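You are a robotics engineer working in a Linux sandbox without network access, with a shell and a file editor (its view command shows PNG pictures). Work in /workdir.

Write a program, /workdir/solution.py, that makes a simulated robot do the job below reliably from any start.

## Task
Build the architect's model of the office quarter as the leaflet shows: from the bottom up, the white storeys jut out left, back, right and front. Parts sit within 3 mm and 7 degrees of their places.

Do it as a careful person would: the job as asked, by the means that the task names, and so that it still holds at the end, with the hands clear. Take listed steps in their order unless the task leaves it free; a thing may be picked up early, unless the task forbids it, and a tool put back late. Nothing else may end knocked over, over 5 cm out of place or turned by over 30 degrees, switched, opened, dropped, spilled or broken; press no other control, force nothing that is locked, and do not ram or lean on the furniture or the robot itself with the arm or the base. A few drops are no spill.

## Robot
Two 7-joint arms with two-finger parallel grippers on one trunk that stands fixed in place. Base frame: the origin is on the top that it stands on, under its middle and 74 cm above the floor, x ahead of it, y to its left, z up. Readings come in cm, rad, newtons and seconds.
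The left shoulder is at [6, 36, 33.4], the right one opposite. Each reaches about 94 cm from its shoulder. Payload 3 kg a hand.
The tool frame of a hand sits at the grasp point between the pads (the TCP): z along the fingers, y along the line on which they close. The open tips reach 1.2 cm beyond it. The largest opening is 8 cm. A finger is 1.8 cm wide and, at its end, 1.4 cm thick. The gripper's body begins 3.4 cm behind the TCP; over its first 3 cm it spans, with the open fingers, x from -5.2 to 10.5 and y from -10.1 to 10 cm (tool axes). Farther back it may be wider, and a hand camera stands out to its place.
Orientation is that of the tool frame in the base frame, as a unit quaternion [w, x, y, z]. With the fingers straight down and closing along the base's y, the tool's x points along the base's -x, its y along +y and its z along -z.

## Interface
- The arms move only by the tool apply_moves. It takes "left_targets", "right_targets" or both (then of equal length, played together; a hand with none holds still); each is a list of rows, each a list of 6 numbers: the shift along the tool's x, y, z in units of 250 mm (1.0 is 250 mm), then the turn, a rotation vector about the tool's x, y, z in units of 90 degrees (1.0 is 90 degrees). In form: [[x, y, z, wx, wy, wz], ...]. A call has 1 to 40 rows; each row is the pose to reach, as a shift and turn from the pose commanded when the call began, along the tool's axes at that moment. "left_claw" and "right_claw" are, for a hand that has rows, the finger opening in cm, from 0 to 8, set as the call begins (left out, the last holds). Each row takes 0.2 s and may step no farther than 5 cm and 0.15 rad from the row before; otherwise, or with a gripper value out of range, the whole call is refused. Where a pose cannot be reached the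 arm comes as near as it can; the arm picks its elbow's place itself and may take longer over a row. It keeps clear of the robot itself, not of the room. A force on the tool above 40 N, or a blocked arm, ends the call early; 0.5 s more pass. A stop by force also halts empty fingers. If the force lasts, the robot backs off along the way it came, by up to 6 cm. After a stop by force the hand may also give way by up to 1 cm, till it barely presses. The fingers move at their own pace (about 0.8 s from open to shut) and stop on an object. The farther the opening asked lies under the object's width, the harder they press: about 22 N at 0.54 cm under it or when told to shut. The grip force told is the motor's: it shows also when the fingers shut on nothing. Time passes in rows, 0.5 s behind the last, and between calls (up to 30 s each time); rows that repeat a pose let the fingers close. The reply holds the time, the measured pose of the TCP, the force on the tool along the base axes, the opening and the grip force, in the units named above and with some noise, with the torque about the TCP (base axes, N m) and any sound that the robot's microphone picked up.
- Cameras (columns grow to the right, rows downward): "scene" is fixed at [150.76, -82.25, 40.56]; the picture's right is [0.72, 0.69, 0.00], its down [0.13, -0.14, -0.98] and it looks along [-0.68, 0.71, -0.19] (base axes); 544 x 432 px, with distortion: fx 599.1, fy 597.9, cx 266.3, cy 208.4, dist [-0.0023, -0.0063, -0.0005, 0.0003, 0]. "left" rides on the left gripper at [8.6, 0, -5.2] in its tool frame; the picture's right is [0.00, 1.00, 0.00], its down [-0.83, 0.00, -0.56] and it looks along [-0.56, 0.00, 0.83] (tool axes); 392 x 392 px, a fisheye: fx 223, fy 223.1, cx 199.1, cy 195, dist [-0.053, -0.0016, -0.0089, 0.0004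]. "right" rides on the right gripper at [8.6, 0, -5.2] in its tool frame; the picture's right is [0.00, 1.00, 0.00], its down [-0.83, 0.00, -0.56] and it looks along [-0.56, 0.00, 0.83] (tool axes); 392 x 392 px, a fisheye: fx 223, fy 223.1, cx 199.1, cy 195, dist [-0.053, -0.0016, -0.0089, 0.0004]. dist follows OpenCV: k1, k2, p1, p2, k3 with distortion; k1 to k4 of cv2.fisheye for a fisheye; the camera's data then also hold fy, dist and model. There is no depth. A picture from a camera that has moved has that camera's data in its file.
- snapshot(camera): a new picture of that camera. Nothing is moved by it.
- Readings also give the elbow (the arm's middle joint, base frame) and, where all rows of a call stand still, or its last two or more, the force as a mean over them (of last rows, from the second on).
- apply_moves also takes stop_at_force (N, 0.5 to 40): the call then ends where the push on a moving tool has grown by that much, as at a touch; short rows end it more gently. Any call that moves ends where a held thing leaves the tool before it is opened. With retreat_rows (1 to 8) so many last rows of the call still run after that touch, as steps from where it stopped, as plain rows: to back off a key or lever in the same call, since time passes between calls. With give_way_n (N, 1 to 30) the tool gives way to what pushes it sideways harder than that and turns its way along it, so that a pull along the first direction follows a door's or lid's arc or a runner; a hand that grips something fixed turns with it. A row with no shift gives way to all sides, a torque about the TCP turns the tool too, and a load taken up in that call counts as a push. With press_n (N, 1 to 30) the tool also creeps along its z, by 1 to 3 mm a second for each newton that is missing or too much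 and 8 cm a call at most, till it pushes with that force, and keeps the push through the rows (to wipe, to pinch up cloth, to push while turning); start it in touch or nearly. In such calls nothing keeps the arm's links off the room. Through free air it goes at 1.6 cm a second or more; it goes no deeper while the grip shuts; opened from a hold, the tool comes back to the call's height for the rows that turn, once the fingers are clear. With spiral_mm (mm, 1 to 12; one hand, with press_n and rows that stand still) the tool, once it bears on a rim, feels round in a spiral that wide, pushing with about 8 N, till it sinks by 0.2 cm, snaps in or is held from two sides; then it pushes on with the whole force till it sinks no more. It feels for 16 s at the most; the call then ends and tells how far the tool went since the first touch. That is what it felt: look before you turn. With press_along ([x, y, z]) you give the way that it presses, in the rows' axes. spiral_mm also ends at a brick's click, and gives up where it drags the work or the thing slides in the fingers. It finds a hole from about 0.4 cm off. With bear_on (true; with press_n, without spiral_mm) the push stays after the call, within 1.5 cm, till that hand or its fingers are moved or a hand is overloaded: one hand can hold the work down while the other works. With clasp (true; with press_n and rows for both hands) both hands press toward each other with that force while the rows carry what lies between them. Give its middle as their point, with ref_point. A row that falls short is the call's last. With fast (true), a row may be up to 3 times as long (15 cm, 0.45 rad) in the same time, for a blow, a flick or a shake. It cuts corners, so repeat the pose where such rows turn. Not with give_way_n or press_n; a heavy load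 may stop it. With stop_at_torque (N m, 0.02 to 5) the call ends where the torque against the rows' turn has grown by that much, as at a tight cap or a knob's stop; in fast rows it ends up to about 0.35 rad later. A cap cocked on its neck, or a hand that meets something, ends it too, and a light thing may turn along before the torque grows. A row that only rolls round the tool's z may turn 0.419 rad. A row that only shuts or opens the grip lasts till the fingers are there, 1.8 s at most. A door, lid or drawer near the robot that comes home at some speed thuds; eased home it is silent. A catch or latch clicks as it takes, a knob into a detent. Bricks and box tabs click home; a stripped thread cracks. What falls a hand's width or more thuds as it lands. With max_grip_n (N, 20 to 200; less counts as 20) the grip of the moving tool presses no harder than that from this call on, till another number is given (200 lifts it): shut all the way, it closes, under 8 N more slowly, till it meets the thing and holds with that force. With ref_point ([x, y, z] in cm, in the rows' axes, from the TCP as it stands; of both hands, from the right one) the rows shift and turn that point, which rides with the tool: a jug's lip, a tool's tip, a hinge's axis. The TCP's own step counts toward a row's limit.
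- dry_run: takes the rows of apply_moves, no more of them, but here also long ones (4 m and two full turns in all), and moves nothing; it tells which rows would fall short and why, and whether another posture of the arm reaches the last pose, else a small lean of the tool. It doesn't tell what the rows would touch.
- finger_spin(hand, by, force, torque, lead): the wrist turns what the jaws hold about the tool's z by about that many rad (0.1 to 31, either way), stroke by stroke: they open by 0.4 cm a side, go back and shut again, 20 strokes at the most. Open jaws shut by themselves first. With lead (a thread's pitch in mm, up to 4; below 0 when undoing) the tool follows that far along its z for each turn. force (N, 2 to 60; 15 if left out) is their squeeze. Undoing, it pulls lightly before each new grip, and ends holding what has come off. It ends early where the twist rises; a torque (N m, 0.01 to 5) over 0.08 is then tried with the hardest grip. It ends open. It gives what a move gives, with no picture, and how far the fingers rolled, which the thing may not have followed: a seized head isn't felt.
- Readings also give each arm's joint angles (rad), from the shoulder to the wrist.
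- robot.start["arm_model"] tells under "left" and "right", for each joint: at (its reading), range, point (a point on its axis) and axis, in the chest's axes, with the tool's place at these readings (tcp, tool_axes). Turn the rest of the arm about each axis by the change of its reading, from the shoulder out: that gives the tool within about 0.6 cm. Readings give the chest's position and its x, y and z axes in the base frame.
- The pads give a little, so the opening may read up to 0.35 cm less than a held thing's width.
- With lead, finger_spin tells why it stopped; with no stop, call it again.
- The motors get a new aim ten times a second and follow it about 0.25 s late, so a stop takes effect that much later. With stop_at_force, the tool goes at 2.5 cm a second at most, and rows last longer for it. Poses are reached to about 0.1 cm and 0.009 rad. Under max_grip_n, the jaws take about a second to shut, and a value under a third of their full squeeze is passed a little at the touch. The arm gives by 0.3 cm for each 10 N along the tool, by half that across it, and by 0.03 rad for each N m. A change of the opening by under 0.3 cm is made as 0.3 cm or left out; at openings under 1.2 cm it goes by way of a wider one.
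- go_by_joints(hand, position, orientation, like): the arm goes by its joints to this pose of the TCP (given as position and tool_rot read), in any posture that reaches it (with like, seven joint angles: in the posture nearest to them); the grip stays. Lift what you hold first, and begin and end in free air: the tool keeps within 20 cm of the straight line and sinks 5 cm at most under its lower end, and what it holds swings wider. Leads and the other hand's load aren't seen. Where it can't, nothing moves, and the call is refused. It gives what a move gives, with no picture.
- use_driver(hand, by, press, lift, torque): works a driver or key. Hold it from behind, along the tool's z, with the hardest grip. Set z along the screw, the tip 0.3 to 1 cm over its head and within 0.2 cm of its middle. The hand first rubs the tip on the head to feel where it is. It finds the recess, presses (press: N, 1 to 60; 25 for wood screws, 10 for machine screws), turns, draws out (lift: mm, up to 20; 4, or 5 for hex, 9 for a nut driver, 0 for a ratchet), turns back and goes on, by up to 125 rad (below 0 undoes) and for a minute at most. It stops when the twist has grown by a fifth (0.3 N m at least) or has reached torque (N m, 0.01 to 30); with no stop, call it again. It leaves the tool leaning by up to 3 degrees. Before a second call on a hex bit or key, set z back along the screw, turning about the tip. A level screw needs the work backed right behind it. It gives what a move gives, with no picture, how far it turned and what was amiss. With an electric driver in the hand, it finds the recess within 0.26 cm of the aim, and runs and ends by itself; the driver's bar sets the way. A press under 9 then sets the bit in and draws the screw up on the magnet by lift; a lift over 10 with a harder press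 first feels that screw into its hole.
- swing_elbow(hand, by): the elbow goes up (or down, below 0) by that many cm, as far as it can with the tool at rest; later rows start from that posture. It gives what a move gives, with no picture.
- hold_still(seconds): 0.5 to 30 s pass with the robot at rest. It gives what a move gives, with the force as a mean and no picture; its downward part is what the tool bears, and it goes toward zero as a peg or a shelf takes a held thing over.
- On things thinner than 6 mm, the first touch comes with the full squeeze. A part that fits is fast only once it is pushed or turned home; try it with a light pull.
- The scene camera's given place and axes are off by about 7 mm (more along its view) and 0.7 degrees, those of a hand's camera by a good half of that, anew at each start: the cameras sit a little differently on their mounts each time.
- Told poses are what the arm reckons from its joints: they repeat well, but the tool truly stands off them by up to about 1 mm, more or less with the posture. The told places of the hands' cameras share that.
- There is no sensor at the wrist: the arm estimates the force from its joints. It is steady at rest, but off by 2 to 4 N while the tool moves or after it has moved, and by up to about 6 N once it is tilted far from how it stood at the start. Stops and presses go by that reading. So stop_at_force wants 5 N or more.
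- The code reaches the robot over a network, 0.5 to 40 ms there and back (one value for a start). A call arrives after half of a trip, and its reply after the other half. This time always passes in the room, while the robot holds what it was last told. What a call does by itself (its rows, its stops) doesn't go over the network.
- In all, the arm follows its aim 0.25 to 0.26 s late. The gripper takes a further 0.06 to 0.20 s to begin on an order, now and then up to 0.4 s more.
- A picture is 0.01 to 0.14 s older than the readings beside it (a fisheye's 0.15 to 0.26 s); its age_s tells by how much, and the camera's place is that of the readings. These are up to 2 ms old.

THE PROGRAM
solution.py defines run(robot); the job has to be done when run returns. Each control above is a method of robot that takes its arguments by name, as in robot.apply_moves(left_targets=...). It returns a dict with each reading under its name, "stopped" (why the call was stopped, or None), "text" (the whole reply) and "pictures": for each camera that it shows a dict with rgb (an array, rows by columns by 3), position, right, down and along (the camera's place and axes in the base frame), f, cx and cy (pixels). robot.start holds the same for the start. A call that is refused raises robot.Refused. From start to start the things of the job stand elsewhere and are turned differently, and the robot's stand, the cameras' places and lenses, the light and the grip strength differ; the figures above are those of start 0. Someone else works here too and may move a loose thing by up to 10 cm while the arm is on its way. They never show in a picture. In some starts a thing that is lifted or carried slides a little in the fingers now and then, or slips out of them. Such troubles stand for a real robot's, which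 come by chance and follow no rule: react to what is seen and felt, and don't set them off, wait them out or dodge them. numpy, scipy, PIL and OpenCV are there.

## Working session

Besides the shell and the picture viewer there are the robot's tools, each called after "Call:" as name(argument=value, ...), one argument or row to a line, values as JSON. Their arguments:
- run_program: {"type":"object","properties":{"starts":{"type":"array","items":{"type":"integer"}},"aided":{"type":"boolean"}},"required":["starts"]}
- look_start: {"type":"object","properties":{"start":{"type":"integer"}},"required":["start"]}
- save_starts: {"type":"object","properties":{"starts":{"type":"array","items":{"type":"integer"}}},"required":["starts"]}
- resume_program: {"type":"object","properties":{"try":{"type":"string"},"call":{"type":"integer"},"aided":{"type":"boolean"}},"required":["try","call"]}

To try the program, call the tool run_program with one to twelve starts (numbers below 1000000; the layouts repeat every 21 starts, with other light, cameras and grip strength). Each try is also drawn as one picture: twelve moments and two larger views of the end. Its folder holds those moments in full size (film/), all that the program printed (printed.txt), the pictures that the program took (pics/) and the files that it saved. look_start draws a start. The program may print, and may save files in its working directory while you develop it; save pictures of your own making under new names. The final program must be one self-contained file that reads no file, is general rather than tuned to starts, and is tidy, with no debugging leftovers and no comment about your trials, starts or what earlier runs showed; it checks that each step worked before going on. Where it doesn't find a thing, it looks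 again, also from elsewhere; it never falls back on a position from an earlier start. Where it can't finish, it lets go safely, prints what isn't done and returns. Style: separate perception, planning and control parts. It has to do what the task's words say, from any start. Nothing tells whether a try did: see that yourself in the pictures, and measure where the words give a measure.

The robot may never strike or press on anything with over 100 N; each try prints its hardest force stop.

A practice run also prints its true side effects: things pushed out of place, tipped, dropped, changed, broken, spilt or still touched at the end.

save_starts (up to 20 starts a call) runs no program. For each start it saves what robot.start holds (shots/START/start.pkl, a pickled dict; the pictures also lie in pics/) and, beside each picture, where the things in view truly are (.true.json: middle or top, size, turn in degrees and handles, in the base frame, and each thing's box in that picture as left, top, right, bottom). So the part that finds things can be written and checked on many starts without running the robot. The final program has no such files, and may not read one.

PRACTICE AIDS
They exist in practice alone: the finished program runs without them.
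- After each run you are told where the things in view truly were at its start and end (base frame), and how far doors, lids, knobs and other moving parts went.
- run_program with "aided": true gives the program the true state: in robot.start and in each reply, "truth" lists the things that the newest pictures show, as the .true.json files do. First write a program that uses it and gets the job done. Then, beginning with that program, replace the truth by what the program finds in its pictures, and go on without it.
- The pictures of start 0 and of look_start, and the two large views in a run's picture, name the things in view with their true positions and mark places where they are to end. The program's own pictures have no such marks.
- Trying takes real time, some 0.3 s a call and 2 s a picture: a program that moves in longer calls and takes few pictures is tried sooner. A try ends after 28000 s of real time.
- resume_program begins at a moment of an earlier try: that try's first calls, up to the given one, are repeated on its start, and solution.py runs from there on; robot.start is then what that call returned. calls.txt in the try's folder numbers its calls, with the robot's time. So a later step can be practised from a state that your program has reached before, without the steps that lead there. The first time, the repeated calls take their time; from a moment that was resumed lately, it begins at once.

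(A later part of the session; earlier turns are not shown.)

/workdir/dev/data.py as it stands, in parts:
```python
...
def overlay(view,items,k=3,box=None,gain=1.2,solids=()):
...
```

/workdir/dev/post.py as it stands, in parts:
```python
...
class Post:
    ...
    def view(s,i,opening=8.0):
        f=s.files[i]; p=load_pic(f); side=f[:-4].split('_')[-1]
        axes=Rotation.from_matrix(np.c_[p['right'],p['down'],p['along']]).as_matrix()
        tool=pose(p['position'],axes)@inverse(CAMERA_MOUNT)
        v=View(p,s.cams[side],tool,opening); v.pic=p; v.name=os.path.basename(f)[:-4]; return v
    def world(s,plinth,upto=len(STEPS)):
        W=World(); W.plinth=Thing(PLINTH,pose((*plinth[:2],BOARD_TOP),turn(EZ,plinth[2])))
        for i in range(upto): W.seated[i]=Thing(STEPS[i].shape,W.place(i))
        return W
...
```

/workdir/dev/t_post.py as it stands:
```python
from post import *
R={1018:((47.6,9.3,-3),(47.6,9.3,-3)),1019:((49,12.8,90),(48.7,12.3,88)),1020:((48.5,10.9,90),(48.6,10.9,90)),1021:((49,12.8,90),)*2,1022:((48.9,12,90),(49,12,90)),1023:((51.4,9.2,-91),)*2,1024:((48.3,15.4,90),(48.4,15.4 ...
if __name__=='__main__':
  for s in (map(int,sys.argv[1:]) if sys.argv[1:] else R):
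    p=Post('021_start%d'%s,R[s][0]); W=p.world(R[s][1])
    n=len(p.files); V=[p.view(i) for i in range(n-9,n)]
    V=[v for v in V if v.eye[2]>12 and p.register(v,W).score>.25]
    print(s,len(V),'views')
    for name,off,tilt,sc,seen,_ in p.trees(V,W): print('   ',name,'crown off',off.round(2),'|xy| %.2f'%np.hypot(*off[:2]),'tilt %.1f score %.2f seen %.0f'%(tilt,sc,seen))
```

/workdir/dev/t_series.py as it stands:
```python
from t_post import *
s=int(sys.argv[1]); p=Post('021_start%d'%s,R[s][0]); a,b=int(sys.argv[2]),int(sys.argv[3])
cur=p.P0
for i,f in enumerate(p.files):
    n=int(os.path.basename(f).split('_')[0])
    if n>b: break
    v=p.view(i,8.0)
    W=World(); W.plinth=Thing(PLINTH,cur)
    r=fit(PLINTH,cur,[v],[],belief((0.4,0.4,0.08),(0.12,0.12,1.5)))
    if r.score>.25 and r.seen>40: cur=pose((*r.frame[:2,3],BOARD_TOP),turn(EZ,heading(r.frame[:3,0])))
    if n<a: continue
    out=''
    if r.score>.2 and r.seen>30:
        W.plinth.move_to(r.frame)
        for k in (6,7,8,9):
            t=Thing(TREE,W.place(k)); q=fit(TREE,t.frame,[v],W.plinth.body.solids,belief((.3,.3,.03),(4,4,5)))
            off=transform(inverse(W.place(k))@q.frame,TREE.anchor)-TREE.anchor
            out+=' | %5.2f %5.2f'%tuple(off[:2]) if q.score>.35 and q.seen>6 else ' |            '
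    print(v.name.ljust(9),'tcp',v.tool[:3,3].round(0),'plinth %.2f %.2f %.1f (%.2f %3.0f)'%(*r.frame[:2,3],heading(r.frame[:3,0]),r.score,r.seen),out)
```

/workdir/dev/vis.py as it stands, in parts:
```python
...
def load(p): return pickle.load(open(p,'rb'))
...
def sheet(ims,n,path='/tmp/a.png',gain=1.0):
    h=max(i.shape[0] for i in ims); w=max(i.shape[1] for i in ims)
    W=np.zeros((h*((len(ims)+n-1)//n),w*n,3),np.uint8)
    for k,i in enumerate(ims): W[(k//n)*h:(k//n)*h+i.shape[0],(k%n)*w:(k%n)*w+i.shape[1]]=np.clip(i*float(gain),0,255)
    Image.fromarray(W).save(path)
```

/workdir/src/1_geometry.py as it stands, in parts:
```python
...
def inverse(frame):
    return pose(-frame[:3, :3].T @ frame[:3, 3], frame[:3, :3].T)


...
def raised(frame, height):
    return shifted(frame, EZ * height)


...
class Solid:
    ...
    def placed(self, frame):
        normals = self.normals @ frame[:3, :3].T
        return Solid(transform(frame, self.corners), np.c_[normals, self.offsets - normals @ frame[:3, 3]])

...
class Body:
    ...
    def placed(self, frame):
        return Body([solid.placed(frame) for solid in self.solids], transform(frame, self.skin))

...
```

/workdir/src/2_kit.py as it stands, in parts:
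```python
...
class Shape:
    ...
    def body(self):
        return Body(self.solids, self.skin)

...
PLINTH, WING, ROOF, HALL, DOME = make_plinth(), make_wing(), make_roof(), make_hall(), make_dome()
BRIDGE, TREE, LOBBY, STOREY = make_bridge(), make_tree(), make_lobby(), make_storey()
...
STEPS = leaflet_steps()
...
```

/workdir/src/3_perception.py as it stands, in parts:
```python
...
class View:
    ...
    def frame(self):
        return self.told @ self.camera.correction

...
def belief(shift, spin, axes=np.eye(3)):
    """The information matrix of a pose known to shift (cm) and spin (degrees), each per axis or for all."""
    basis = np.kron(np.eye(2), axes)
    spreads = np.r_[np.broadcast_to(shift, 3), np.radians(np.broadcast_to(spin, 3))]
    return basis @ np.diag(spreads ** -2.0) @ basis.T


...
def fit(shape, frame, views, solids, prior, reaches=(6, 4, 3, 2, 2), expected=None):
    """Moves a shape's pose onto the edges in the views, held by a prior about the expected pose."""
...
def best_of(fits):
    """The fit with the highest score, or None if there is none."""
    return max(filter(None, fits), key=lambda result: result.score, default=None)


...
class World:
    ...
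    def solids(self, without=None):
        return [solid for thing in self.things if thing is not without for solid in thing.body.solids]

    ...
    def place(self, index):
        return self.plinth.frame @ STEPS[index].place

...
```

```bash
cd /workdir/dev && sleep 3; python t_series.py 1025 225 700 | cut -c1-130
```

```text
226_left  tcp [73. 32.  9.] plinth 49.14 12.68 89.8 (0.56  19) 
232_left  tcp [55. 20.  9.] plinth 49.10 12.67 89.8 (0.45 275)  |             |             |             |            
234_left  tcp [55. 20.  7.] plinth 49.10 12.68 89.8 (0.43 233)  |             |             |             |            
241_left  tcp [55. 21. 12.] plinth 49.14 12.71 89.7 (0.42 315)  |             |             |             |            
243_left  tcp [59. 33.  9.] plinth 49.10 12.65 89.7 (0.51  85)  |             |             |             |            
249_left  tcp [55. 20. 11.] plinth 49.15 12.70 89.7 (0.40 304)  |             |             |             |            
251_left  tcp [55. 20.  8.] plinth 49.14 12.68 89.7 (0.42 264)  |             |             |             |            
256_left  tcp [55. 20. 13.] plinth 49.13 12.66 89.7 (0.41 339)  |             |             |             |            
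259_left  tcp [41. 35. 11.] plinth 49.18 12.63 89.7 (0.43 109)  |             |             |             |            
266_left  tcp [54. 12.  9.] plinth 49.17 12.68 89.8 (0.26 360)  |             |             |             |            
268_left  tcp [54. 12.  7.] plinth 49.15 12.71 89.8 (0.29 348)  |             |             |             |            
274_left  tcp [54. 11. 12.] plinth 49.15 12.73 89.8 (0.36 364)  |             |             |             |            
276_left  tcp [50. 36. 10.] plinth 49.13 12.62 89.7 (0.11 193) 
279_left  tcp [50. 36.  6.] plinth 49.14 12.63 89.6 (0.18 104) 
285_left  tcp [ 54. -12.  15.] plinth 49.15 12.73 89.8 (0.00   0) 
287_right tcp [ 56. -19.  21.] plinth 48.96 13.12 89.8 (0.40 200)  |             |             |             |            
291_right tcp [ 55. -16.  19.] plinth 48.93 13.25 89.9 (0.38 202)  |             |             |             |            
299_right tcp [49. 20. 10.] plinth 48.96 12.71 89.9 (0.44 313)  |             |             |             |            
301_right tcp [49. 20.  8.] plinth 48.95 12.71 89.8 (0.37 284)  |             |             |             |            
304_right tcp [49. 20.  5.] plinth 48.95 12.71 89.8 (0.27 242)  |             |             |             |            
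312_right tcp [48. 20. 12.] plinth 48.95 12.70 89.9 (0.44 362)  | -0.05 -0.06 |             |             |            
316_left  tcp [61. 24. 10.] plinth 49.11 12.68 89.7 (0.36 176)  |  0.02 -0.06 |             |             |            
319_left  tcp [61. 24.  6.] plinth 49.09 12.67 89.8 (0.18 105) 
325_left  tcp [57. 36.  6.] plinth 49.08 12.58 89.7 (0.56  23) 
331_left  tcp [57. 36. 10.] plinth 49.09 12.61 89.5 (0.50  58)  |             |             |             |            
333_left  tcp [62. 33.  8.] plinth 49.13 12.65 89.6 (0.42 111)  |             |             |             |            
336_left  tcp [59. 34.  5.] plinth 49.15 12.66 89.5 (0.48  47)  |             |             |             |            
342_left  tcp [57.  3. 10.] plinth 49.15 12.76 89.7 (0.39 147)  |             |             |             |            
344_left  tcp [57.  3.  8.] plinth 49.09 12.73 89.8 (0.29 134)  |             |             |             |            
348_left  tcp [57.  3.  6.] plinth 49.10 12.75 90.0 (0.14  63) 
355_left  tcp [59.  7. 11.] plinth 49.13 12.75 89.8 (0.33 213)  |             | -0.14  0.10 |             |            
357_left  tcp [59.  4. 12.] plinth 49.15 12.75 89.8 (0.41 283)  |             | -0.30  0.17 |             |            
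359_left  tcp [54.  2. 12.] plinth 49.11 12.71 89.8 (0.40 203)  |             | -0.33  0.23 |             |            
363_right tcp [58.  0. 12.] plinth 48.93 12.84 89.9 (0.53 336)  | -0.02 -0.05 | -0.39  0.21 |             |            
366_left  tcp [56.  2. 12.] plinth 49.11 12.72 89.9 (0.43 203)  |             | -0.31  0.25 |             |            
370_left  tcp [56.  2.  9.] plinth 49.11 12.73 89.9 (0.39 167)  |             | -0.29  0.26 |             |            
374_left  tcp [56.  2.  6.] plinth 49.02 12.62 89.2 (0.35 148)  |             |             |             |            
381_left  tcp [56.  3. 13.] plinth 49.06 12.61 89.2 (0.43 204)  |             |  0.31  0.32 |             |            
383_left  tcp [58.  4. 12.] plinth 49.08 12.64 89.2 (0.39 291)  |             |  0.31  0.27 |             |            
385_left  tcp [53.  3. 12.] plinth 49.06 12.57 89.1 (0.40 213)  |             |  0.29  0.27 |             |            
388_right tcp [58.  1. 12.] plinth 48.88 12.69 89.2 (0.52 342)  |  0.00 -0.06 |  0.23  0.26 |             |            
392_left  tcp [56.  3. 12.] plinth 49.06 12.60 89.2 (0.43 202)  |             |  0.31  0.32 |             |            
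395_left  tcp [56.  3.  8.] plinth 49.07 12.64 89.2 (0.39 169)  |             |  0.32  0.33 |             |            
399_left  tcp [56.  3.  6.] plinth 49.08 12.63 89.2 (0.33 147)  |             |             |             |            
406_left  tcp [57.  2. 13.] plinth 49.07 12.63 89.3 (0.47 228)  |             |  0.03 -0.00 |             |            
410_right tcp [63.  0.  9.] plinth 48.91 12.70 89.4 (0.57 295)  |             |  0.00 -0.05 |             |            
413_right tcp [62.  2.  5.] plinth 48.93 12.71 89.4 (0.55 231)  |             |  0.02 -0.06 |             |            
420_right tcp [ 54. -12.  15.] plinth 48.86 12.90 89.6 (0.47 371)  |  0.00 -0.03 | -0.09 -0.03 |             |            
422_left  tcp [55. -3. 20.] plinth 48.86 12.90 89.6 (0.00   0) 
425_left  tcp [55. -6. 18.] plinth 48.86 12.90 89.6 (0.00   0) 
434_left  tcp [52.  3. 10.] plinth 49.09 12.65 89.2 (0.44 227)  |             |             |             |            
436_left  tcp [52.  3.  8.] plinth 49.13 12.64 89.2 (0.39 204)  |             |             |             |            
440_left  tcp [52.  3.  7.] plinth 49.10 12.66 89.2 (0.39 186)  |             |             |             |            
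444_left  tcp [52.  3.  5.] plinth 49.10 12.62 89.2 (0.33 161)  |             |             |             |            
450_left  tcp [53.  3. 13.] plinth 49.11 12.65 89.3 (0.43 251)  |             | -0.00 -0.03 |  0.01  0.01 |            
452_left  tcp [68. -2.  9.] plinth 49.05 12.62 89.3 (0.23  81)  |             | -0.00 -0.03 |             |            
454_left  tcp [67. -1. 10.] plinth 49.08 12.61 89.4 (0.27  74)  |             | -0.01 -0.04 | -0.02 -0.04 |            
457_left  tcp [67. -1.  6.] plinth 49.04 12.59 89.2 (0.28  36)  |             |             |             |            
463_left  tcp [57. 36.  6.] plinth 49.07 12.44 89.2 (0.57  22) 
468_left  tcp [58. 36. 10.] plinth 49.08 12.52 89.2 (0.49  59)  |             |             |             |            
471_left  tcp [56. 39. 10.] plinth 49.05 12.55 89.2 (0.26 233)  |  0.01 -0.03 |  0.00 -0.00 |  0.02 -0.06 |            
474_left  tcp [56. 38.  6.] plinth 49.04 12.60 89.2 (0.21 134)  |             |             |  0.01 -0.05 |            
480_left  tcp [ 54. -12.  15.] plinth 49.05 12.55 89.2 (0.00   0) 
482_right tcp [ 56. -20.  21.] plinth 48.84 12.98 89.3 (0.32 199)  |             | -0.03 -0.10 |  0.00 -0.08 |            
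485_right tcp [ 55. -17.  18.] plinth 48.87 13.09 89.5 (0.30 199)  |  0.03 -0.06 | -0.02 -0.09 | -0.01 -0.06 |            
493_right tcp [57.  7. 10.] plinth 48.87 12.72 89.3 (0.28 341)  |             | -0.02 -0.08 | -0.03 -0.04 |            
495_right tcp [57.  7.  8.] plinth 48.85 12.73 89.3 (0.25 321)  |             |             | -0.02 -0.03 |            
498_right tcp [56.  7.  5.] plinth 48.85 12.71 89.3 (0.22 234)  |             |             | -0.03 -0.06 |            
505_right tcp [56.  7. 12.] plinth 48.85 12.74 89.3 (0.35 344)  |             |  0.01 -0.08 | -0.05 -0.07 | -0.04  0.26
509_left  tcp [58.  8. 12.] plinth 49.07 12.68 89.4 (0.32 339)  | -0.05 -0.02 | -0.04 -0.02 | -0.01 -0.05 | -0.01  0.30
511_left  tcp [53.  6. 12.] plinth 49.06 12.63 89.2 (0.32 260)  | -0.05 -0.01 | -0.02 -0.03 | -0.01 -0.01 |  0.02  0.29
515_right tcp [57.  4. 12.] plinth 48.87 12.74 89.3 (0.45 362)  | -0.01 -0.06 | -0.03 -0.03 | -0.04 -0.05 | -0.01  0.28
518_left  tcp [56.  7. 13.] plinth 49.03 12.63 89.2 (0.36 251)  |             |  0.00 -0.03 | -0.02 -0.03 |  0.05  0.29
521_left  tcp [56.  7.  8.] plinth 49.04 12.66 89.3 (0.35 218)  |             |             | -0.01 -0.02 |  0.01  0.33
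525_left  tcp [56.  7.  6.] plinth 49.04 12.64 89.2 (0.29 171)  |             |             |  0.01 -0.01 |            
533_left  tcp [57.  6. 13.] plinth 49.07 12.64 89.2 (0.37 268)  |             | -0.01 -0.03 | -0.02 -0.01 |  0.01  0.06
536_right tcp [ 65. -10.  10.] plinth 48.79 12.80 89.3 (0.37 144)  |             | -0.02 -0.02 | -0.02 -0.03 |            
542_right tcp [45.  7.  9.] plinth 48.94 12.72 89.2 (0.16 345) 
544_right tcp [46.  7.  6.] plinth 48.92 12.74 89.1 (0.21 303)  |             |  0.03 -0.01 |  0.02 -0.01 | -0.02  0.01
549_right tcp [45.  7.  6.] plinth 48.94 12.74 89.1 (0.22 274)  |             |             |  0.00 -0.04 | -0.02  0.02
554_right tcp [45.  7.  6.] plinth 48.94 12.74 89.2 (0.21 282)  |             |  0.01 -0.00 |  0.01 -0.03 |            
560_right tcp [44.  7.  6.] plinth 48.64 12.76 89.3 (0.04 268) 
563_left  tcp [54. 14. 28.] plinth 47.93 12.48 85.8 (0.33 383)  |  0.20  0.13 |  0.04  0.28 |  0.09  0.24 |  0.04  0.25
565_left  tcp [44. 11. 28.] plinth 47.90 12.40 85.6 (0.35 382)  |  0.20  0.19 |  0.04  0.26 |  0.05  0.23 | -0.00  0.24
567_left  tcp [53.  9. 28.] plinth 47.94 12.37 85.7 (0.36 382)  |  0.00  0.08 | -0.01  0.26 |  0.02  0.22 | -0.03  0.22
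571_right tcp [44.  7.  9.] plinth 47.74 12.54 85.6 (0.15 345) 
573_right tcp [44.  7.  6.] plinth 47.74 12.57 85.6 (0.19 321) 
579_right tcp [44.  7. 12.] plinth 47.77 12.53 85.6 (0.30 355)  |  0.09  0.24 |  0.03  0.33 |  0.05  0.29 |  0.01  0.32
583_right tcp [ 49. -20.  10.] plinth 47.77 12.53 85.6 (0.00   0) 
590_right tcp [44.  6. 11.] plinth 47.76 12.53 85.6 (0.19 289) 
592_right tcp [44.  6.  9.] plinth 47.75 12.54 85.6 (0.22 234)  |             |  0.04  0.29 |  0.04  0.25 |  0.04  0.29
597_right tcp [44.  8. 14.] plinth 47.75 12.51 85.6 (0.28 355)  |  0.18  0.21 |  0.03  0.32 |  0.04  0.27 | -0.02  0.32
599_right tcp [57. -7. 10.] plinth 47.69 12.60 85.8 (0.32 196)  |             | -0.04  0.28 |             | -0.03  0.28
605_right tcp [43.  7. 13.] plinth 47.70 12.50 85.6 (0.29 363)  |  0.16  0.22 |  0.07  0.27 |  0.08  0.19 |  0.01  0.26
607_right tcp [43.  7. 11.] plinth 47.69 12.47 85.6 (0.25 335)  |  0.21  0.24 |  0.08  0.29 |  0.06  0.20 |  0.01  0.10
612_right tcp [43.  7. 16.] plinth 47.67 12.47 85.6 (0.30 379)  |  0.14  0.20 |  0.08  0.24 |  0.08  0.19 |  0.01  0.22
615_right tcp [ 66. -19.  10.] plinth 47.59 12.64 85.4 (0.21  66)  |             | -0.02  0.18 |             |            
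621_right tcp [44.  8. 15.] plinth 47.73 12.52 85.7 (0.15 372) 
623_right tcp [44.  8. 13.] plinth 47.76 12.52 85.6 (0.15 361) 
628_right tcp [44.  8. 18.] plinth 47.75 12.53 85.6 (0.20 381)  |             |  0.02  0.34 |  0.04  0.29 | -0.04  0.33
630_right tcp [ 58. -19.  10.] plinth 47.67 12.64 85.2 (0.29  88)  |             |             |             |            
636_right tcp [45.  7. 18.] plinth 47.77 12.47 85.7 (0.15 383) 
638_right tcp [45.  7. 16.] plinth 47.78 12.49 85.7 (0.14 383) 
643_right tcp [45.  7. 21.] plinth 47.78 12.50 85.6 (0.16 383) 
645_right tcp [48. -8. 10.] plinth 47.69 12.61 85.6 (0.25 203)  |             | -0.01  0.21 |             |            
652_right tcp [44.  7. 20.] plinth 47.79 12.46 85.6 (0.17 383) 
654_right tcp [44.  7. 18.] plinth 47.78 12.48 85.7 (0.16 383) 
659_right tcp [44.  7. 23.] plinth 47.77 12.49 85.7 (0.17 383) 
663_left  tcp [ 39. -18.  10.] plinth 47.83 12.54 85.6 (0.39  17) 
669_left  tcp [46.  7. 22.] plinth 47.88 12.43 85.6 (0.12 355) 
671_left  tcp [46.  7. 20.] plinth 47.86 12.43 85.6 (0.12 346) 
676_left  tcp [49.  6. 24.] plinth 47.86 12.43 85.7 (0.15 373) 
678_left  tcp [48. 30. 11.] plinth 47.89 12.41 85.5 (0.19 297) 
682_left  tcp [48. 30.  7.] plinth 47.83 12.42 85.2 (0.14 202) 
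688_left  tcp [44.  7. 25.] plinth 47.88 12.43 85.5 (0.18 382) 
690_left  tcp [44.  7. 22.] plinth 47.88 12.44 85.6 (0.17 382) 
696_left  tcp [44.  7. 27.] plinth 47.87 12.39 85.5 (0.19 382) 
698_left  tcp [55. 19. 23.] plinth 47.87 12.47 85.6 (0.30 382)  |  0.26  0.12 |  0.07  0.25 |  0.12  0.20 |  0.03  0.23
700_left  tcp [42. 20. 23.] plinth 47.84 12.36 85.6 (0.21 380)  |             |             |             | -0.04  0.23
```

```bash
cd /workdir && python - <<'E'
import cv2,glob,numpy as np,json,os
d='runs/021_start1025/'
fs=[f for f in sorted(glob.glob(d+'pics/*.png')) if 536<=int(os.path.basename(f).split('_')[0])<=573]
ims=[]
for f in fs[:8]:
    im=cv2.imread(f); im=np.clip(im*1.4,0,255).astype(np.uint8); cv2.putText(im,f.split('/')[-1],(3,14),0,.5,(255,255,255)); ims.append(im)
    j=json.load(open(f[:-4]+'.json')); print(f[-14:],j['position'],j['along'])
cv2.imwrite('/tmp/a.png',np.vstack([np.hstack(ims[i:i+4]) for i in range(0,8,4)]))
L=[l.split() for l in open(d+'calls.txt')]
snaps=[i for i,l in enumerate(L) if l[-1]=='snapshot']
allp=[f for f in sorted(glob.glob(d+'pics/*.png')) if not os.path.basename(f).startswith('000')]
print(len(snaps),len(allp))
m={i:os.path.basename(f) for i,f in zip(snaps,allp)}
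a=[i for i in m if m[i].startswith('536')][0]
for i in range(a,a+32): print(*L[i],m.get(i,''))
E
```

```text
/536_right.png [61.85, -17.54, 14.97] [0.2135, 0.5251, -0.8238]
/542_right.png [45.33, -1.78, 14.07] [0.01, 0.5604, -0.8281]
/544_right.png [45.26, -1.85, 11.66] [0.0199, 0.5639, -0.8256]
/549_right.png [45.06, -1.93, 10.93] [0.0256, 0.5651, -0.8246]
/554_right.png [45.13, -1.99, 10.99] [0.0208, 0.5701, -0.8214]
/560_right.png [43.46, -1.9, 10.73] [0.0251, 0.567, -0.8233]
s/563_left.png [56.04, 19.7, 36.34] [-0.1952, -0.1998, -0.9602]
s/565_left.png [39.39, 15.19, 36.32] [0.2725, -0.0762, -0.9591]
233 233
488 995.0 s snapshot 536_right.png
489 996.2 s apply_moves 
490 999.9 s apply_moves 
491 1001.2 s apply_moves 
492 1003.4 s apply_moves 
493 1007.2 s apply_moves 
494 1007.2 s snapshot 542_right.png
495 1009.5 s apply_moves 
496 1009.5 s snapshot 544_right.png
497 1011.1 s apply_moves 
498 1013.7 s apply_moves 
499 1016.1 s apply_moves 
500 1017.9 s apply_moves 
501 1017.9 s snapshot 549_right.png
502 1019.4 s apply_moves 
503 1021.3 s apply_moves 
504 1023.8 s apply_moves 
505 1025.5 s apply_moves 
506 1025.5 s snapshot 554_right.png
507 1027.0 s apply_moves 
508 1028.9 s apply_moves 
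509 1042.6 s apply_moves 
510 1044.9 s apply_moves 
511 1045.0 s snapshot 560_right.png
512 1049.9 s apply_moves 
513 1053.0 s apply_moves 
514 1053.1 s snapshot 563_left.png
515 1055.8 s apply_moves 
516 1055.8 s snapshot 565_left.png
517 1061.7 s apply_moves 
518 1061.7 s snapshot 567_left.png
519 1069.8 s apply_moves 
```

View /tmp/a.png

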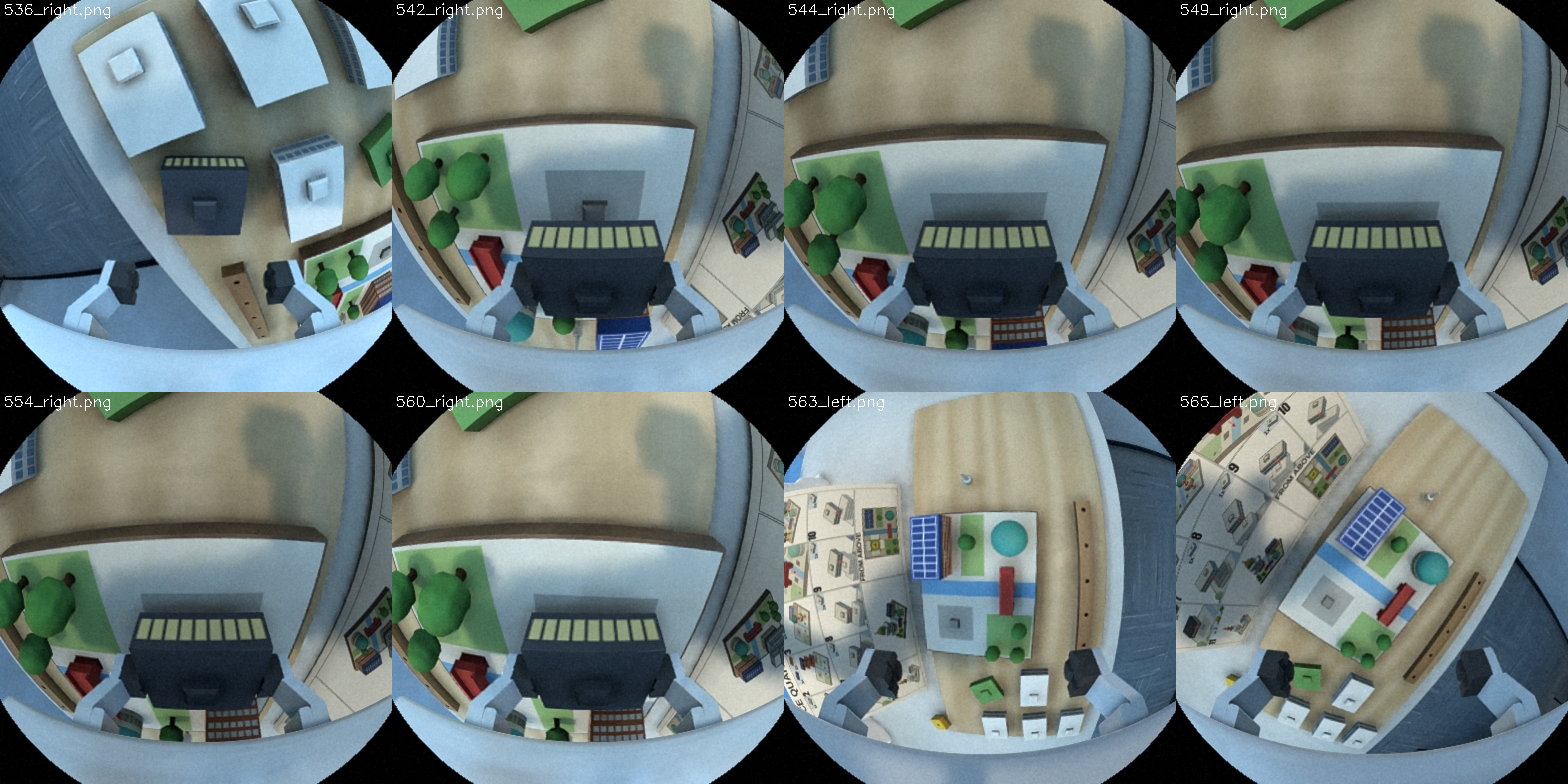

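```bash
cd /workdir/dev && cat > t_lobby.py <<'E'
from t_post import *
p=Post('021_start1025',R[1025][0])
idx={int(os.path.basename(f).split('_')[0]):i for i,f in enumerate(p.files)}
ims=[]
for n,pl in ((542,(48.94,12.74,89.2)),(544,(48.94,12.74,89.2)),(549,(48.94,12.74,89.2)),(554,(48.94,12.74,89.2)),(560,(47.77,12.53,85.6)),(571,(47.77,12.53,85.6)),(573,(47.77,12.53,85.6)),(579,(47.77,12.53,85.6))):
    v=p.view(idx[n],5.0); W=p.world(pl,10)
    best=None
    for dz in np.arange(0,5,.4):
        r=fit(LOBBY,raised(W.place(10),dz),[v],[],belief((.3,.3,.3),(3,3,3)))
        best=best_of([best,r])
    r=fit(PLINTH,W.plinth.frame,[v],W.solids(W.plinth)+LOBBY.body.placed(best.frame).solids,belief((0.4,0.4,0.08),(0.12,0.12,1.5)))
    rel=inverse(r.frame@STEPS[10].place)@best.frame
    print(n,'tcp',v.tool[:3,3].round(2),'lobby rel',rel[:3,3].round(2),np.degrees(Rotation.from_matrix(rel[:3,:3]).as_rotvec()).round(1),'%.2f plinth %.2f'%(best.score,r.score),r.frame[:3,3].round(2), 'in tool',(inverse(v.tool)@best.frame)[:3,3].round(2))
    ims.append(overlay(v,[(LOBBY,best.frame),(PLINTH,r.frame)],2,gain=1.5))
vis.sheet([ims[1],ims[6]],2)
E
python t_lobby.py; grep -n "def make_lobby" -A12 ../src/2_kit.py; grep -n "STUD" ../src/2_kit.py | head; python t_series.py 1019 60 520 | awk '{print $1, $0}' | cut -c1-75 | awk 'NR%1==0' | sed 's/tcp//' | awk '{k=$0; sub(/^[^ ]* /,"",k); print k}' | head -120
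```

```text
542 tcp [45.47  6.8   8.85] lobby rel [ 0.11 -0.08  4.16] [0.2 0.5 0.5] 0.37 plinth 0.51 [48.94 12.72  0.93] in tool [-0.09  0.04  1.95]
544 tcp [45.51  6.76  6.47] lobby rel [ 0.07 -0.14  1.79] [0.6 0.  0.4] 0.37 plinth 0.48 [48.92 12.74  0.95] in tool [-0.1   0.06  1.94]
549 tcp [45.36  6.68  5.76] lobby rel [-0.02  0.    1.08] [-0.2  0.4 -0.1] 0.32 plinth 0.50 [48.94 12.74  0.93] in tool [-0.08  0.04  1.94]
554 tcp [45.4   6.65  5.87] lobby rel [-0.04 -0.02  1.18] [ 0.2  0.  -0.3] 0.33 plinth 0.48 [48.95 12.74  0.94] in tool [-0.09  0.04  1.94]
560 tcp [43.76  6.72  5.58] lobby rel [-0.05  0.03  0.98] [-0.1  0.1  2.4] 0.38 plinth 0.46 [47.75 12.55  0.93] in tool [-0.05  0.03  1.87]
571 tcp [43.99  6.71  8.62] lobby rel [-0.02 -0.2   3.99] [-0.6  0.3 -0.1] 0.35 plinth 0.48 [47.74 12.54  0.92] in tool [-0.06  0.05  1.91]
573 tcp [43.99  6.7   6.34] lobby rel [-0.06 -0.17  1.71] [ 0.2 -0.2  0.3] 0.39 plinth 0.44 [47.74 12.57  0.94] in tool [-0.05  0.06  1.89]
579 tcp [43.73  6.64 11.57] lobby rel [-0.01 -0.01  0.01] [-0.1  0.1  0. ] 0.49 plinth 0.52 [47.76 12.53  0.93] in tool [-0.04  0.02  8.83]
216:def make_lobby():
217-    return make_block("lobby block", (5.6, 5.6, 2.2), "slate", 4, windows=(2.2, 1, "lit")).finish()
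218-
219-
220-def make_garden():
221-    return make_block("roof garden", (5, 5, 1.6), "green", 4).finish()
222-
223-
224-def make_top():
225-    shape = make_block("tower top", (3.4, 3.4, 2.4), "yellow", 4, stud=None, windows=(1.2, 1, "glass"))
226-    shape.add_disc((0, 0, 2.4), HOLE_RADIUS, "hole", "yellow")
227-    return shape.finish()
228-
127:        layers = [(0, 0), (0, STUD_HEIGHT - 0.18), (0.18, STUD_HEIGHT)]
177:STUD_HEIGHT = 0.7
178:STUD, LONG_STUD = (0.75, 0.75), (2.5, 0.75)
188:def make_block(name, size, paint, symmetry, stud=STUD, socket=STUD, windows=None, jut=0.0):
231:    return make_block("wing floor", (9, 4.4, 2), "orange", 2, LONG_STUD, LONG_STUD, (2, 2, "pane")).finish()
235:    shape = make_block("solar roof", (9, 4.4, 1.5), "navy", 2, None, LONG_STUD)
333:    for site, half in [(TOWER_SITE, STUD), (WING_SITE, LONG_STUD), (HALL_SITE, 0.75)]:
390:                              depth or STUD_HEIGHT))
060_left   [71. 13. 15.] plinth 48.79 12.75 90.2 (0.66 246)  | 
062_left   [70. 29. 15.] plinth 48.81 12.75 90.2 (0.69 192)  | 
064_left   [57. 29. 15.] plinth 48.84 12.75 90.1 (0.69 352)  | 
067_left   [43. 28. 15.] plinth 48.88 12.81 90.2 (0.69 303)  | 
069_left   [43. 44. 15.] plinth 48.76 12.81 89.9 (0.64 173)  | 
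071_left   [57. 45. 15.] plinth 48.89 12.75 90.1 (0.68 118)  | 
074_left   [70. 45. 15.] plinth 48.90 12.72 90.1 (0.73  35)  | 
077_left   [ 38. -18.  10.] plinth 48.89 12.75 90.1 (0.00   0) 
082_right  [ 36. -17.  10.] plinth 48.90 12.77 90.0 (0.42  78)
085_right  [ 38. -19.  10.] plinth 48.88 12.81 90.0 (0.54  84)
089_left   [63.  7. 10.] plinth 48.74 12.75 90.1 (0.61 312)  | 
091_left   [60.  6. 10.] plinth 48.80 12.79 90.3 (0.57 175)  | 
096_right  [63.  6. 10.] plinth 48.89 12.78 90.1 (0.61 309)  |
100_left   [72. 11. 10.] plinth 48.74 12.72 90.1 (0.56 238)  | 
102_left   [69. 11. 10.] plinth 48.79 12.73 90.3 (0.51  56)  | 
106_right  [70. 10. 10.] plinth 48.89 12.75 90.1 (0.55 180)  |
111_left   [57. 43. 10.] plinth 48.89 12.75 90.1 (0.00   0) 
119_left   [43. 20.  9.] plinth 48.87 12.75 90.2 (0.24 310)  | 
122_left   [43. 20.  6.] plinth 48.90 12.71 90.2 (0.24 229)  | 
127_left   [43. 20.  6.] plinth 48.92 12.73 90.2 (0.26 215)  | 
133_left   [43. 20.  6.] plinth 48.90 12.72 90.2 (0.25 215)  | 
141_left   [43. 19. 11.] plinth 48.57 12.21 88.0 (0.50 319)  | 
144_left   [72. 45.  9.] plinth 48.57 12.21 88.0 (0.00   0) 
152_left   [43. 19. 11.] plinth 48.58 12.24 88.0 (0.20 323) 
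155_left   [43. 19.  8.] plinth 48.60 12.20 88.0 (0.20 309) 
160_left   [43. 19. 13.] plinth 48.57 12.23 87.9 (0.48 330)  | 
163_left   [47. 40.  9.] plinth 48.57 12.23 87.9 (0.00   0) 
171_left   [43. 19. 12.] plinth 48.58 12.26 88.0 (0.24 324)  | 
173_left   [43. 19. 10.] plinth 48.59 12.18 88.0 (0.21 316)  | 
179_left   [43. 19. 15.] plinth 48.56 12.23 87.9 (0.46 340)  | 
181_left   [65. 32.  9.] plinth 48.50 12.17 87.9 (0.68  25) 
188_left   [54. 20.  8.] plinth 48.56 12.25 87.9 (0.40 282)  | 
190_left   [54. 20.  6.] plinth 48.56 12.26 87.9 (0.39 242)  | 
195_left   [54. 20. 11.] plinth 48.56 12.24 87.9 (0.43 335)  | 
197_left   [56. 32.  9.] plinth 48.58 12.18 87.9 (0.51 117)  | 
204_left   [54. 20. 11.] plinth 48.54 12.23 87.9 (0.41 316)  | 
206_left   [54. 20.  8.] plinth 48.57 12.24 87.9 (0.39 280)  | 
211_left   [54. 20. 13.] plinth 48.54 12.23 87.9 (0.41 355)  | 
214_left   [39. 41. 10.] plinth 48.58 12.28 87.8 (0.40  28) 
221_left   [54. 12.  9.] plinth 48.51 12.22 87.9 (0.29 360)  | 
223_left   [53. 12.  7.] plinth 48.50 12.18 87.9 (0.28 281)  | 
229_left   [53. 10. 11.] plinth 48.49 12.21 87.9 (0.38 364)  | 
231_left   [70. 18. 11.] plinth 48.49 12.19 88.0 (0.58  52)  | 
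234_left   [70. 18.  7.] plinth 48.50 12.17 88.0 (0.42  15) 
242_left   [48. 19. 10.] plinth 48.47 12.24 88.0 (0.46 305)  | 
244_left   [48. 19.  8.] plinth 48.46 12.22 87.9 (0.38 269)  | 
247_left   [48. 19.  5.] plinth 48.48 12.21 88.0 (0.28 237)  | 
252_left   [48. 19. 13.] plinth 48.49 12.24 87.9 (0.45 349)  | 
257_right  [71.  1. 10.] plinth 48.51 12.25 87.9 (0.21 197)  |
260_right  [71.  1.  6.] plinth 48.54 12.27 87.9 (0.18 106) 
266_right  [ 53. -12.  15.] plinth 48.54 12.29 87.9 (0.40 226)
268_left   [55. -4. 21.] plinth 48.54 12.29 87.9 (0.00   0) 
272_left   [55. -7. 18.] plinth 48.54 12.29 87.9 (0.00   0) 
281_left   [55.  2. 10.] plinth 48.49 12.28 88.0 (0.48 190)  | 
283_left   [55.  2.  8.] plinth 48.50 12.29 88.0 (0.43 168)  | 
287_left   [56.  2.  5.] plinth 48.55 12.29 87.9 (0.35 154)  | 
292_left   [56.  2. 12.] plinth 48.50 12.28 88.0 (0.47 214)  | 
294_left   [63. 25. 10.] plinth 48.53 12.19 87.9 (0.35 153)  | 
297_left   [63. 25.  6.] plinth 48.54 12.16 87.9 (0.21  79)  | 
303_left   [ 53. -12.  15.] plinth 48.53 12.19 87.9 (0.00   0) 
306_right  [ 56. -20.  21.] plinth 48.52 12.24 88.0 (0.32 204)
309_right  [ 55. -17.  18.] plinth 48.54 12.30 88.0 (0.32 208)
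319_right  [52.  2. 10.] plinth 48.62 12.28 87.9 (0.42 201)  |
322_right  [51.  2.  8.] plinth 48.64 12.29 87.9 (0.37 184)  |
325_right  [52.  2.  5.] plinth 48.64 12.31 88.0 (0.28 153)  |
330_right  [50.  3. 12.] plinth 48.60 12.29 87.9 (0.39 244)  |
334_left   [62.  7.  9.] plinth 48.49 12.27 88.0 (0.37 163)  | 
337_left   [62.  7.  6.] plinth 48.50 12.24 88.0 (0.32 134)  | 
344_left   [63. 36.  5.] plinth 48.50 12.24 88.0 (0.00   0) 
349_left   [63. 36. 10.] plinth 48.55 12.16 87.9 (0.64  26) 
351_left   [67. 34. 10.] plinth 48.55 12.14 87.9 (0.56  52)  | 
354_left   [66. 34.  6.] plinth 48.57 12.16 88.0 (0.62  12) 
361_left   [ 53. -12.  15.] plinth 48.55 12.14 87.9 (0.00   0) 
363_right  [ 55. -20.  20.] plinth 48.54 12.27 88.0 (0.28 196)
366_right  [ 54. -17.  18.] plinth 48.52 12.32 88.0 (0.27 198)
375_right  [56.  6. 10.] plinth 48.57 12.26 88.0 (0.28 338)  |
377_right  [56.  6.  8.] plinth 48.56 12.27 88.0 (0.25 322)  |
381_right  [56.  6.  6.] plinth 48.54 12.30 88.0 (0.23 275)  |
386_right  [56.  6. 13.] plinth 48.56 12.25 87.9 (0.34 343)  |
388_right  [65. -7.  9.] plinth 48.52 12.34 88.0 (0.52  41)  |
394_right  [45.  6.  8.] plinth 48.61 12.29 87.9 (0.14 346) 
396_right  [45.  6.  6.] plinth 48.60 12.32 87.9 (0.18 315) 
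401_right  [45.  6. 11.] plinth 48.60 12.31 87.9 (0.30 359)  |
404_right  [ 57. -19.   9.] plinth 48.48 12.29 87.8 (0.16 116)
410_right  [45.  5. 11.] plinth 48.61 12.30 87.9 (0.12 353) 
412_right  [45.  5.  8.] plinth 48.61 12.30 87.9 (0.14 341) 
417_right  [45.  5. 14.] plinth 48.62 12.31 87.9 (0.29 366)  |
419_right  [57. -7. 10.] plinth 48.49 12.28 88.0 (0.24 253)  |
425_right  [44.  6. 13.] plinth 48.58 12.28 87.9 (0.26 330)  |
428_right  [44.  6. 11.] plinth 48.62 12.26 87.9 (0.24 309)  |
434_right  [44.  7. 16.] plinth 48.60 12.30 87.9 (0.29 370)  |
436_right  [ 65. -18.  10.] plinth 48.49 12.28 87.9 (0.20  78)
442_right  [45.  8. 16.] plinth 48.57 12.28 88.0 (0.14 377) 
444_right  [45.  8. 13.] plinth 48.63 12.30 88.0 (0.15 366) 
449_right  [45.  8. 18.] plinth 48.61 12.30 88.0 (0.17 382) 
451_right  [ 49. -19.  10.] plinth 48.52 12.29 87.7 (0.19 148)
458_right  [46.  6. 18.] plinth 48.60 12.32 88.0 (0.14 383) 
460_right  [46.  6. 16.] plinth 48.61 12.33 88.0 (0.13 383) 
465_right  [46.  6. 21.] plinth 48.61 12.30 88.0 (0.15 383) 
467_right  [49. -7. 10.] plinth 48.57 12.35 88.0 (0.16 282) 
473_right  [45.  6. 20.] plinth 48.58 12.31 88.0 (0.15 383) 
475_right  [45.  6. 18.] plinth 48.63 12.30 87.9 (0.14 383) 
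481_right  [45.  6. 23.] plinth 48.60 12.30 87.9 (0.15 383) 
483_right  [ 37. -21.   9.] plinth 48.57 12.32 87.7 (0.34  69)
489_right  [45.  7. 22.] plinth 48.62 12.30 87.7 (0.06 376) 
491_right  [45.  7. 20.] plinth 48.63 12.31 87.9 (0.07 368) 
496_right  [45. 10. 24.] plinth 48.60 12.27 87.9 (0.15 383) 
501_left   [70. 11.  9.] plinth 48.48 12.23 88.0 (0.54  33)  | 
504_left   [70. 11.  6.] plinth 48.48 12.32 87.7 (0.29   4) 
510_left   [45.  6. 24.] plinth 48.53 12.28 87.9 (0.19 382) 
512_left   [45.  6. 22.] plinth 48.52 12.28 87.9 (0.18 382) 
518_left   [45.  7. 27.] plinth 48.51 12.29 87.8 (0.19 382) 
520_left   [56. 19. 23.] plinth 48.47 12.24 87.9 (0.30 382)  | 
```

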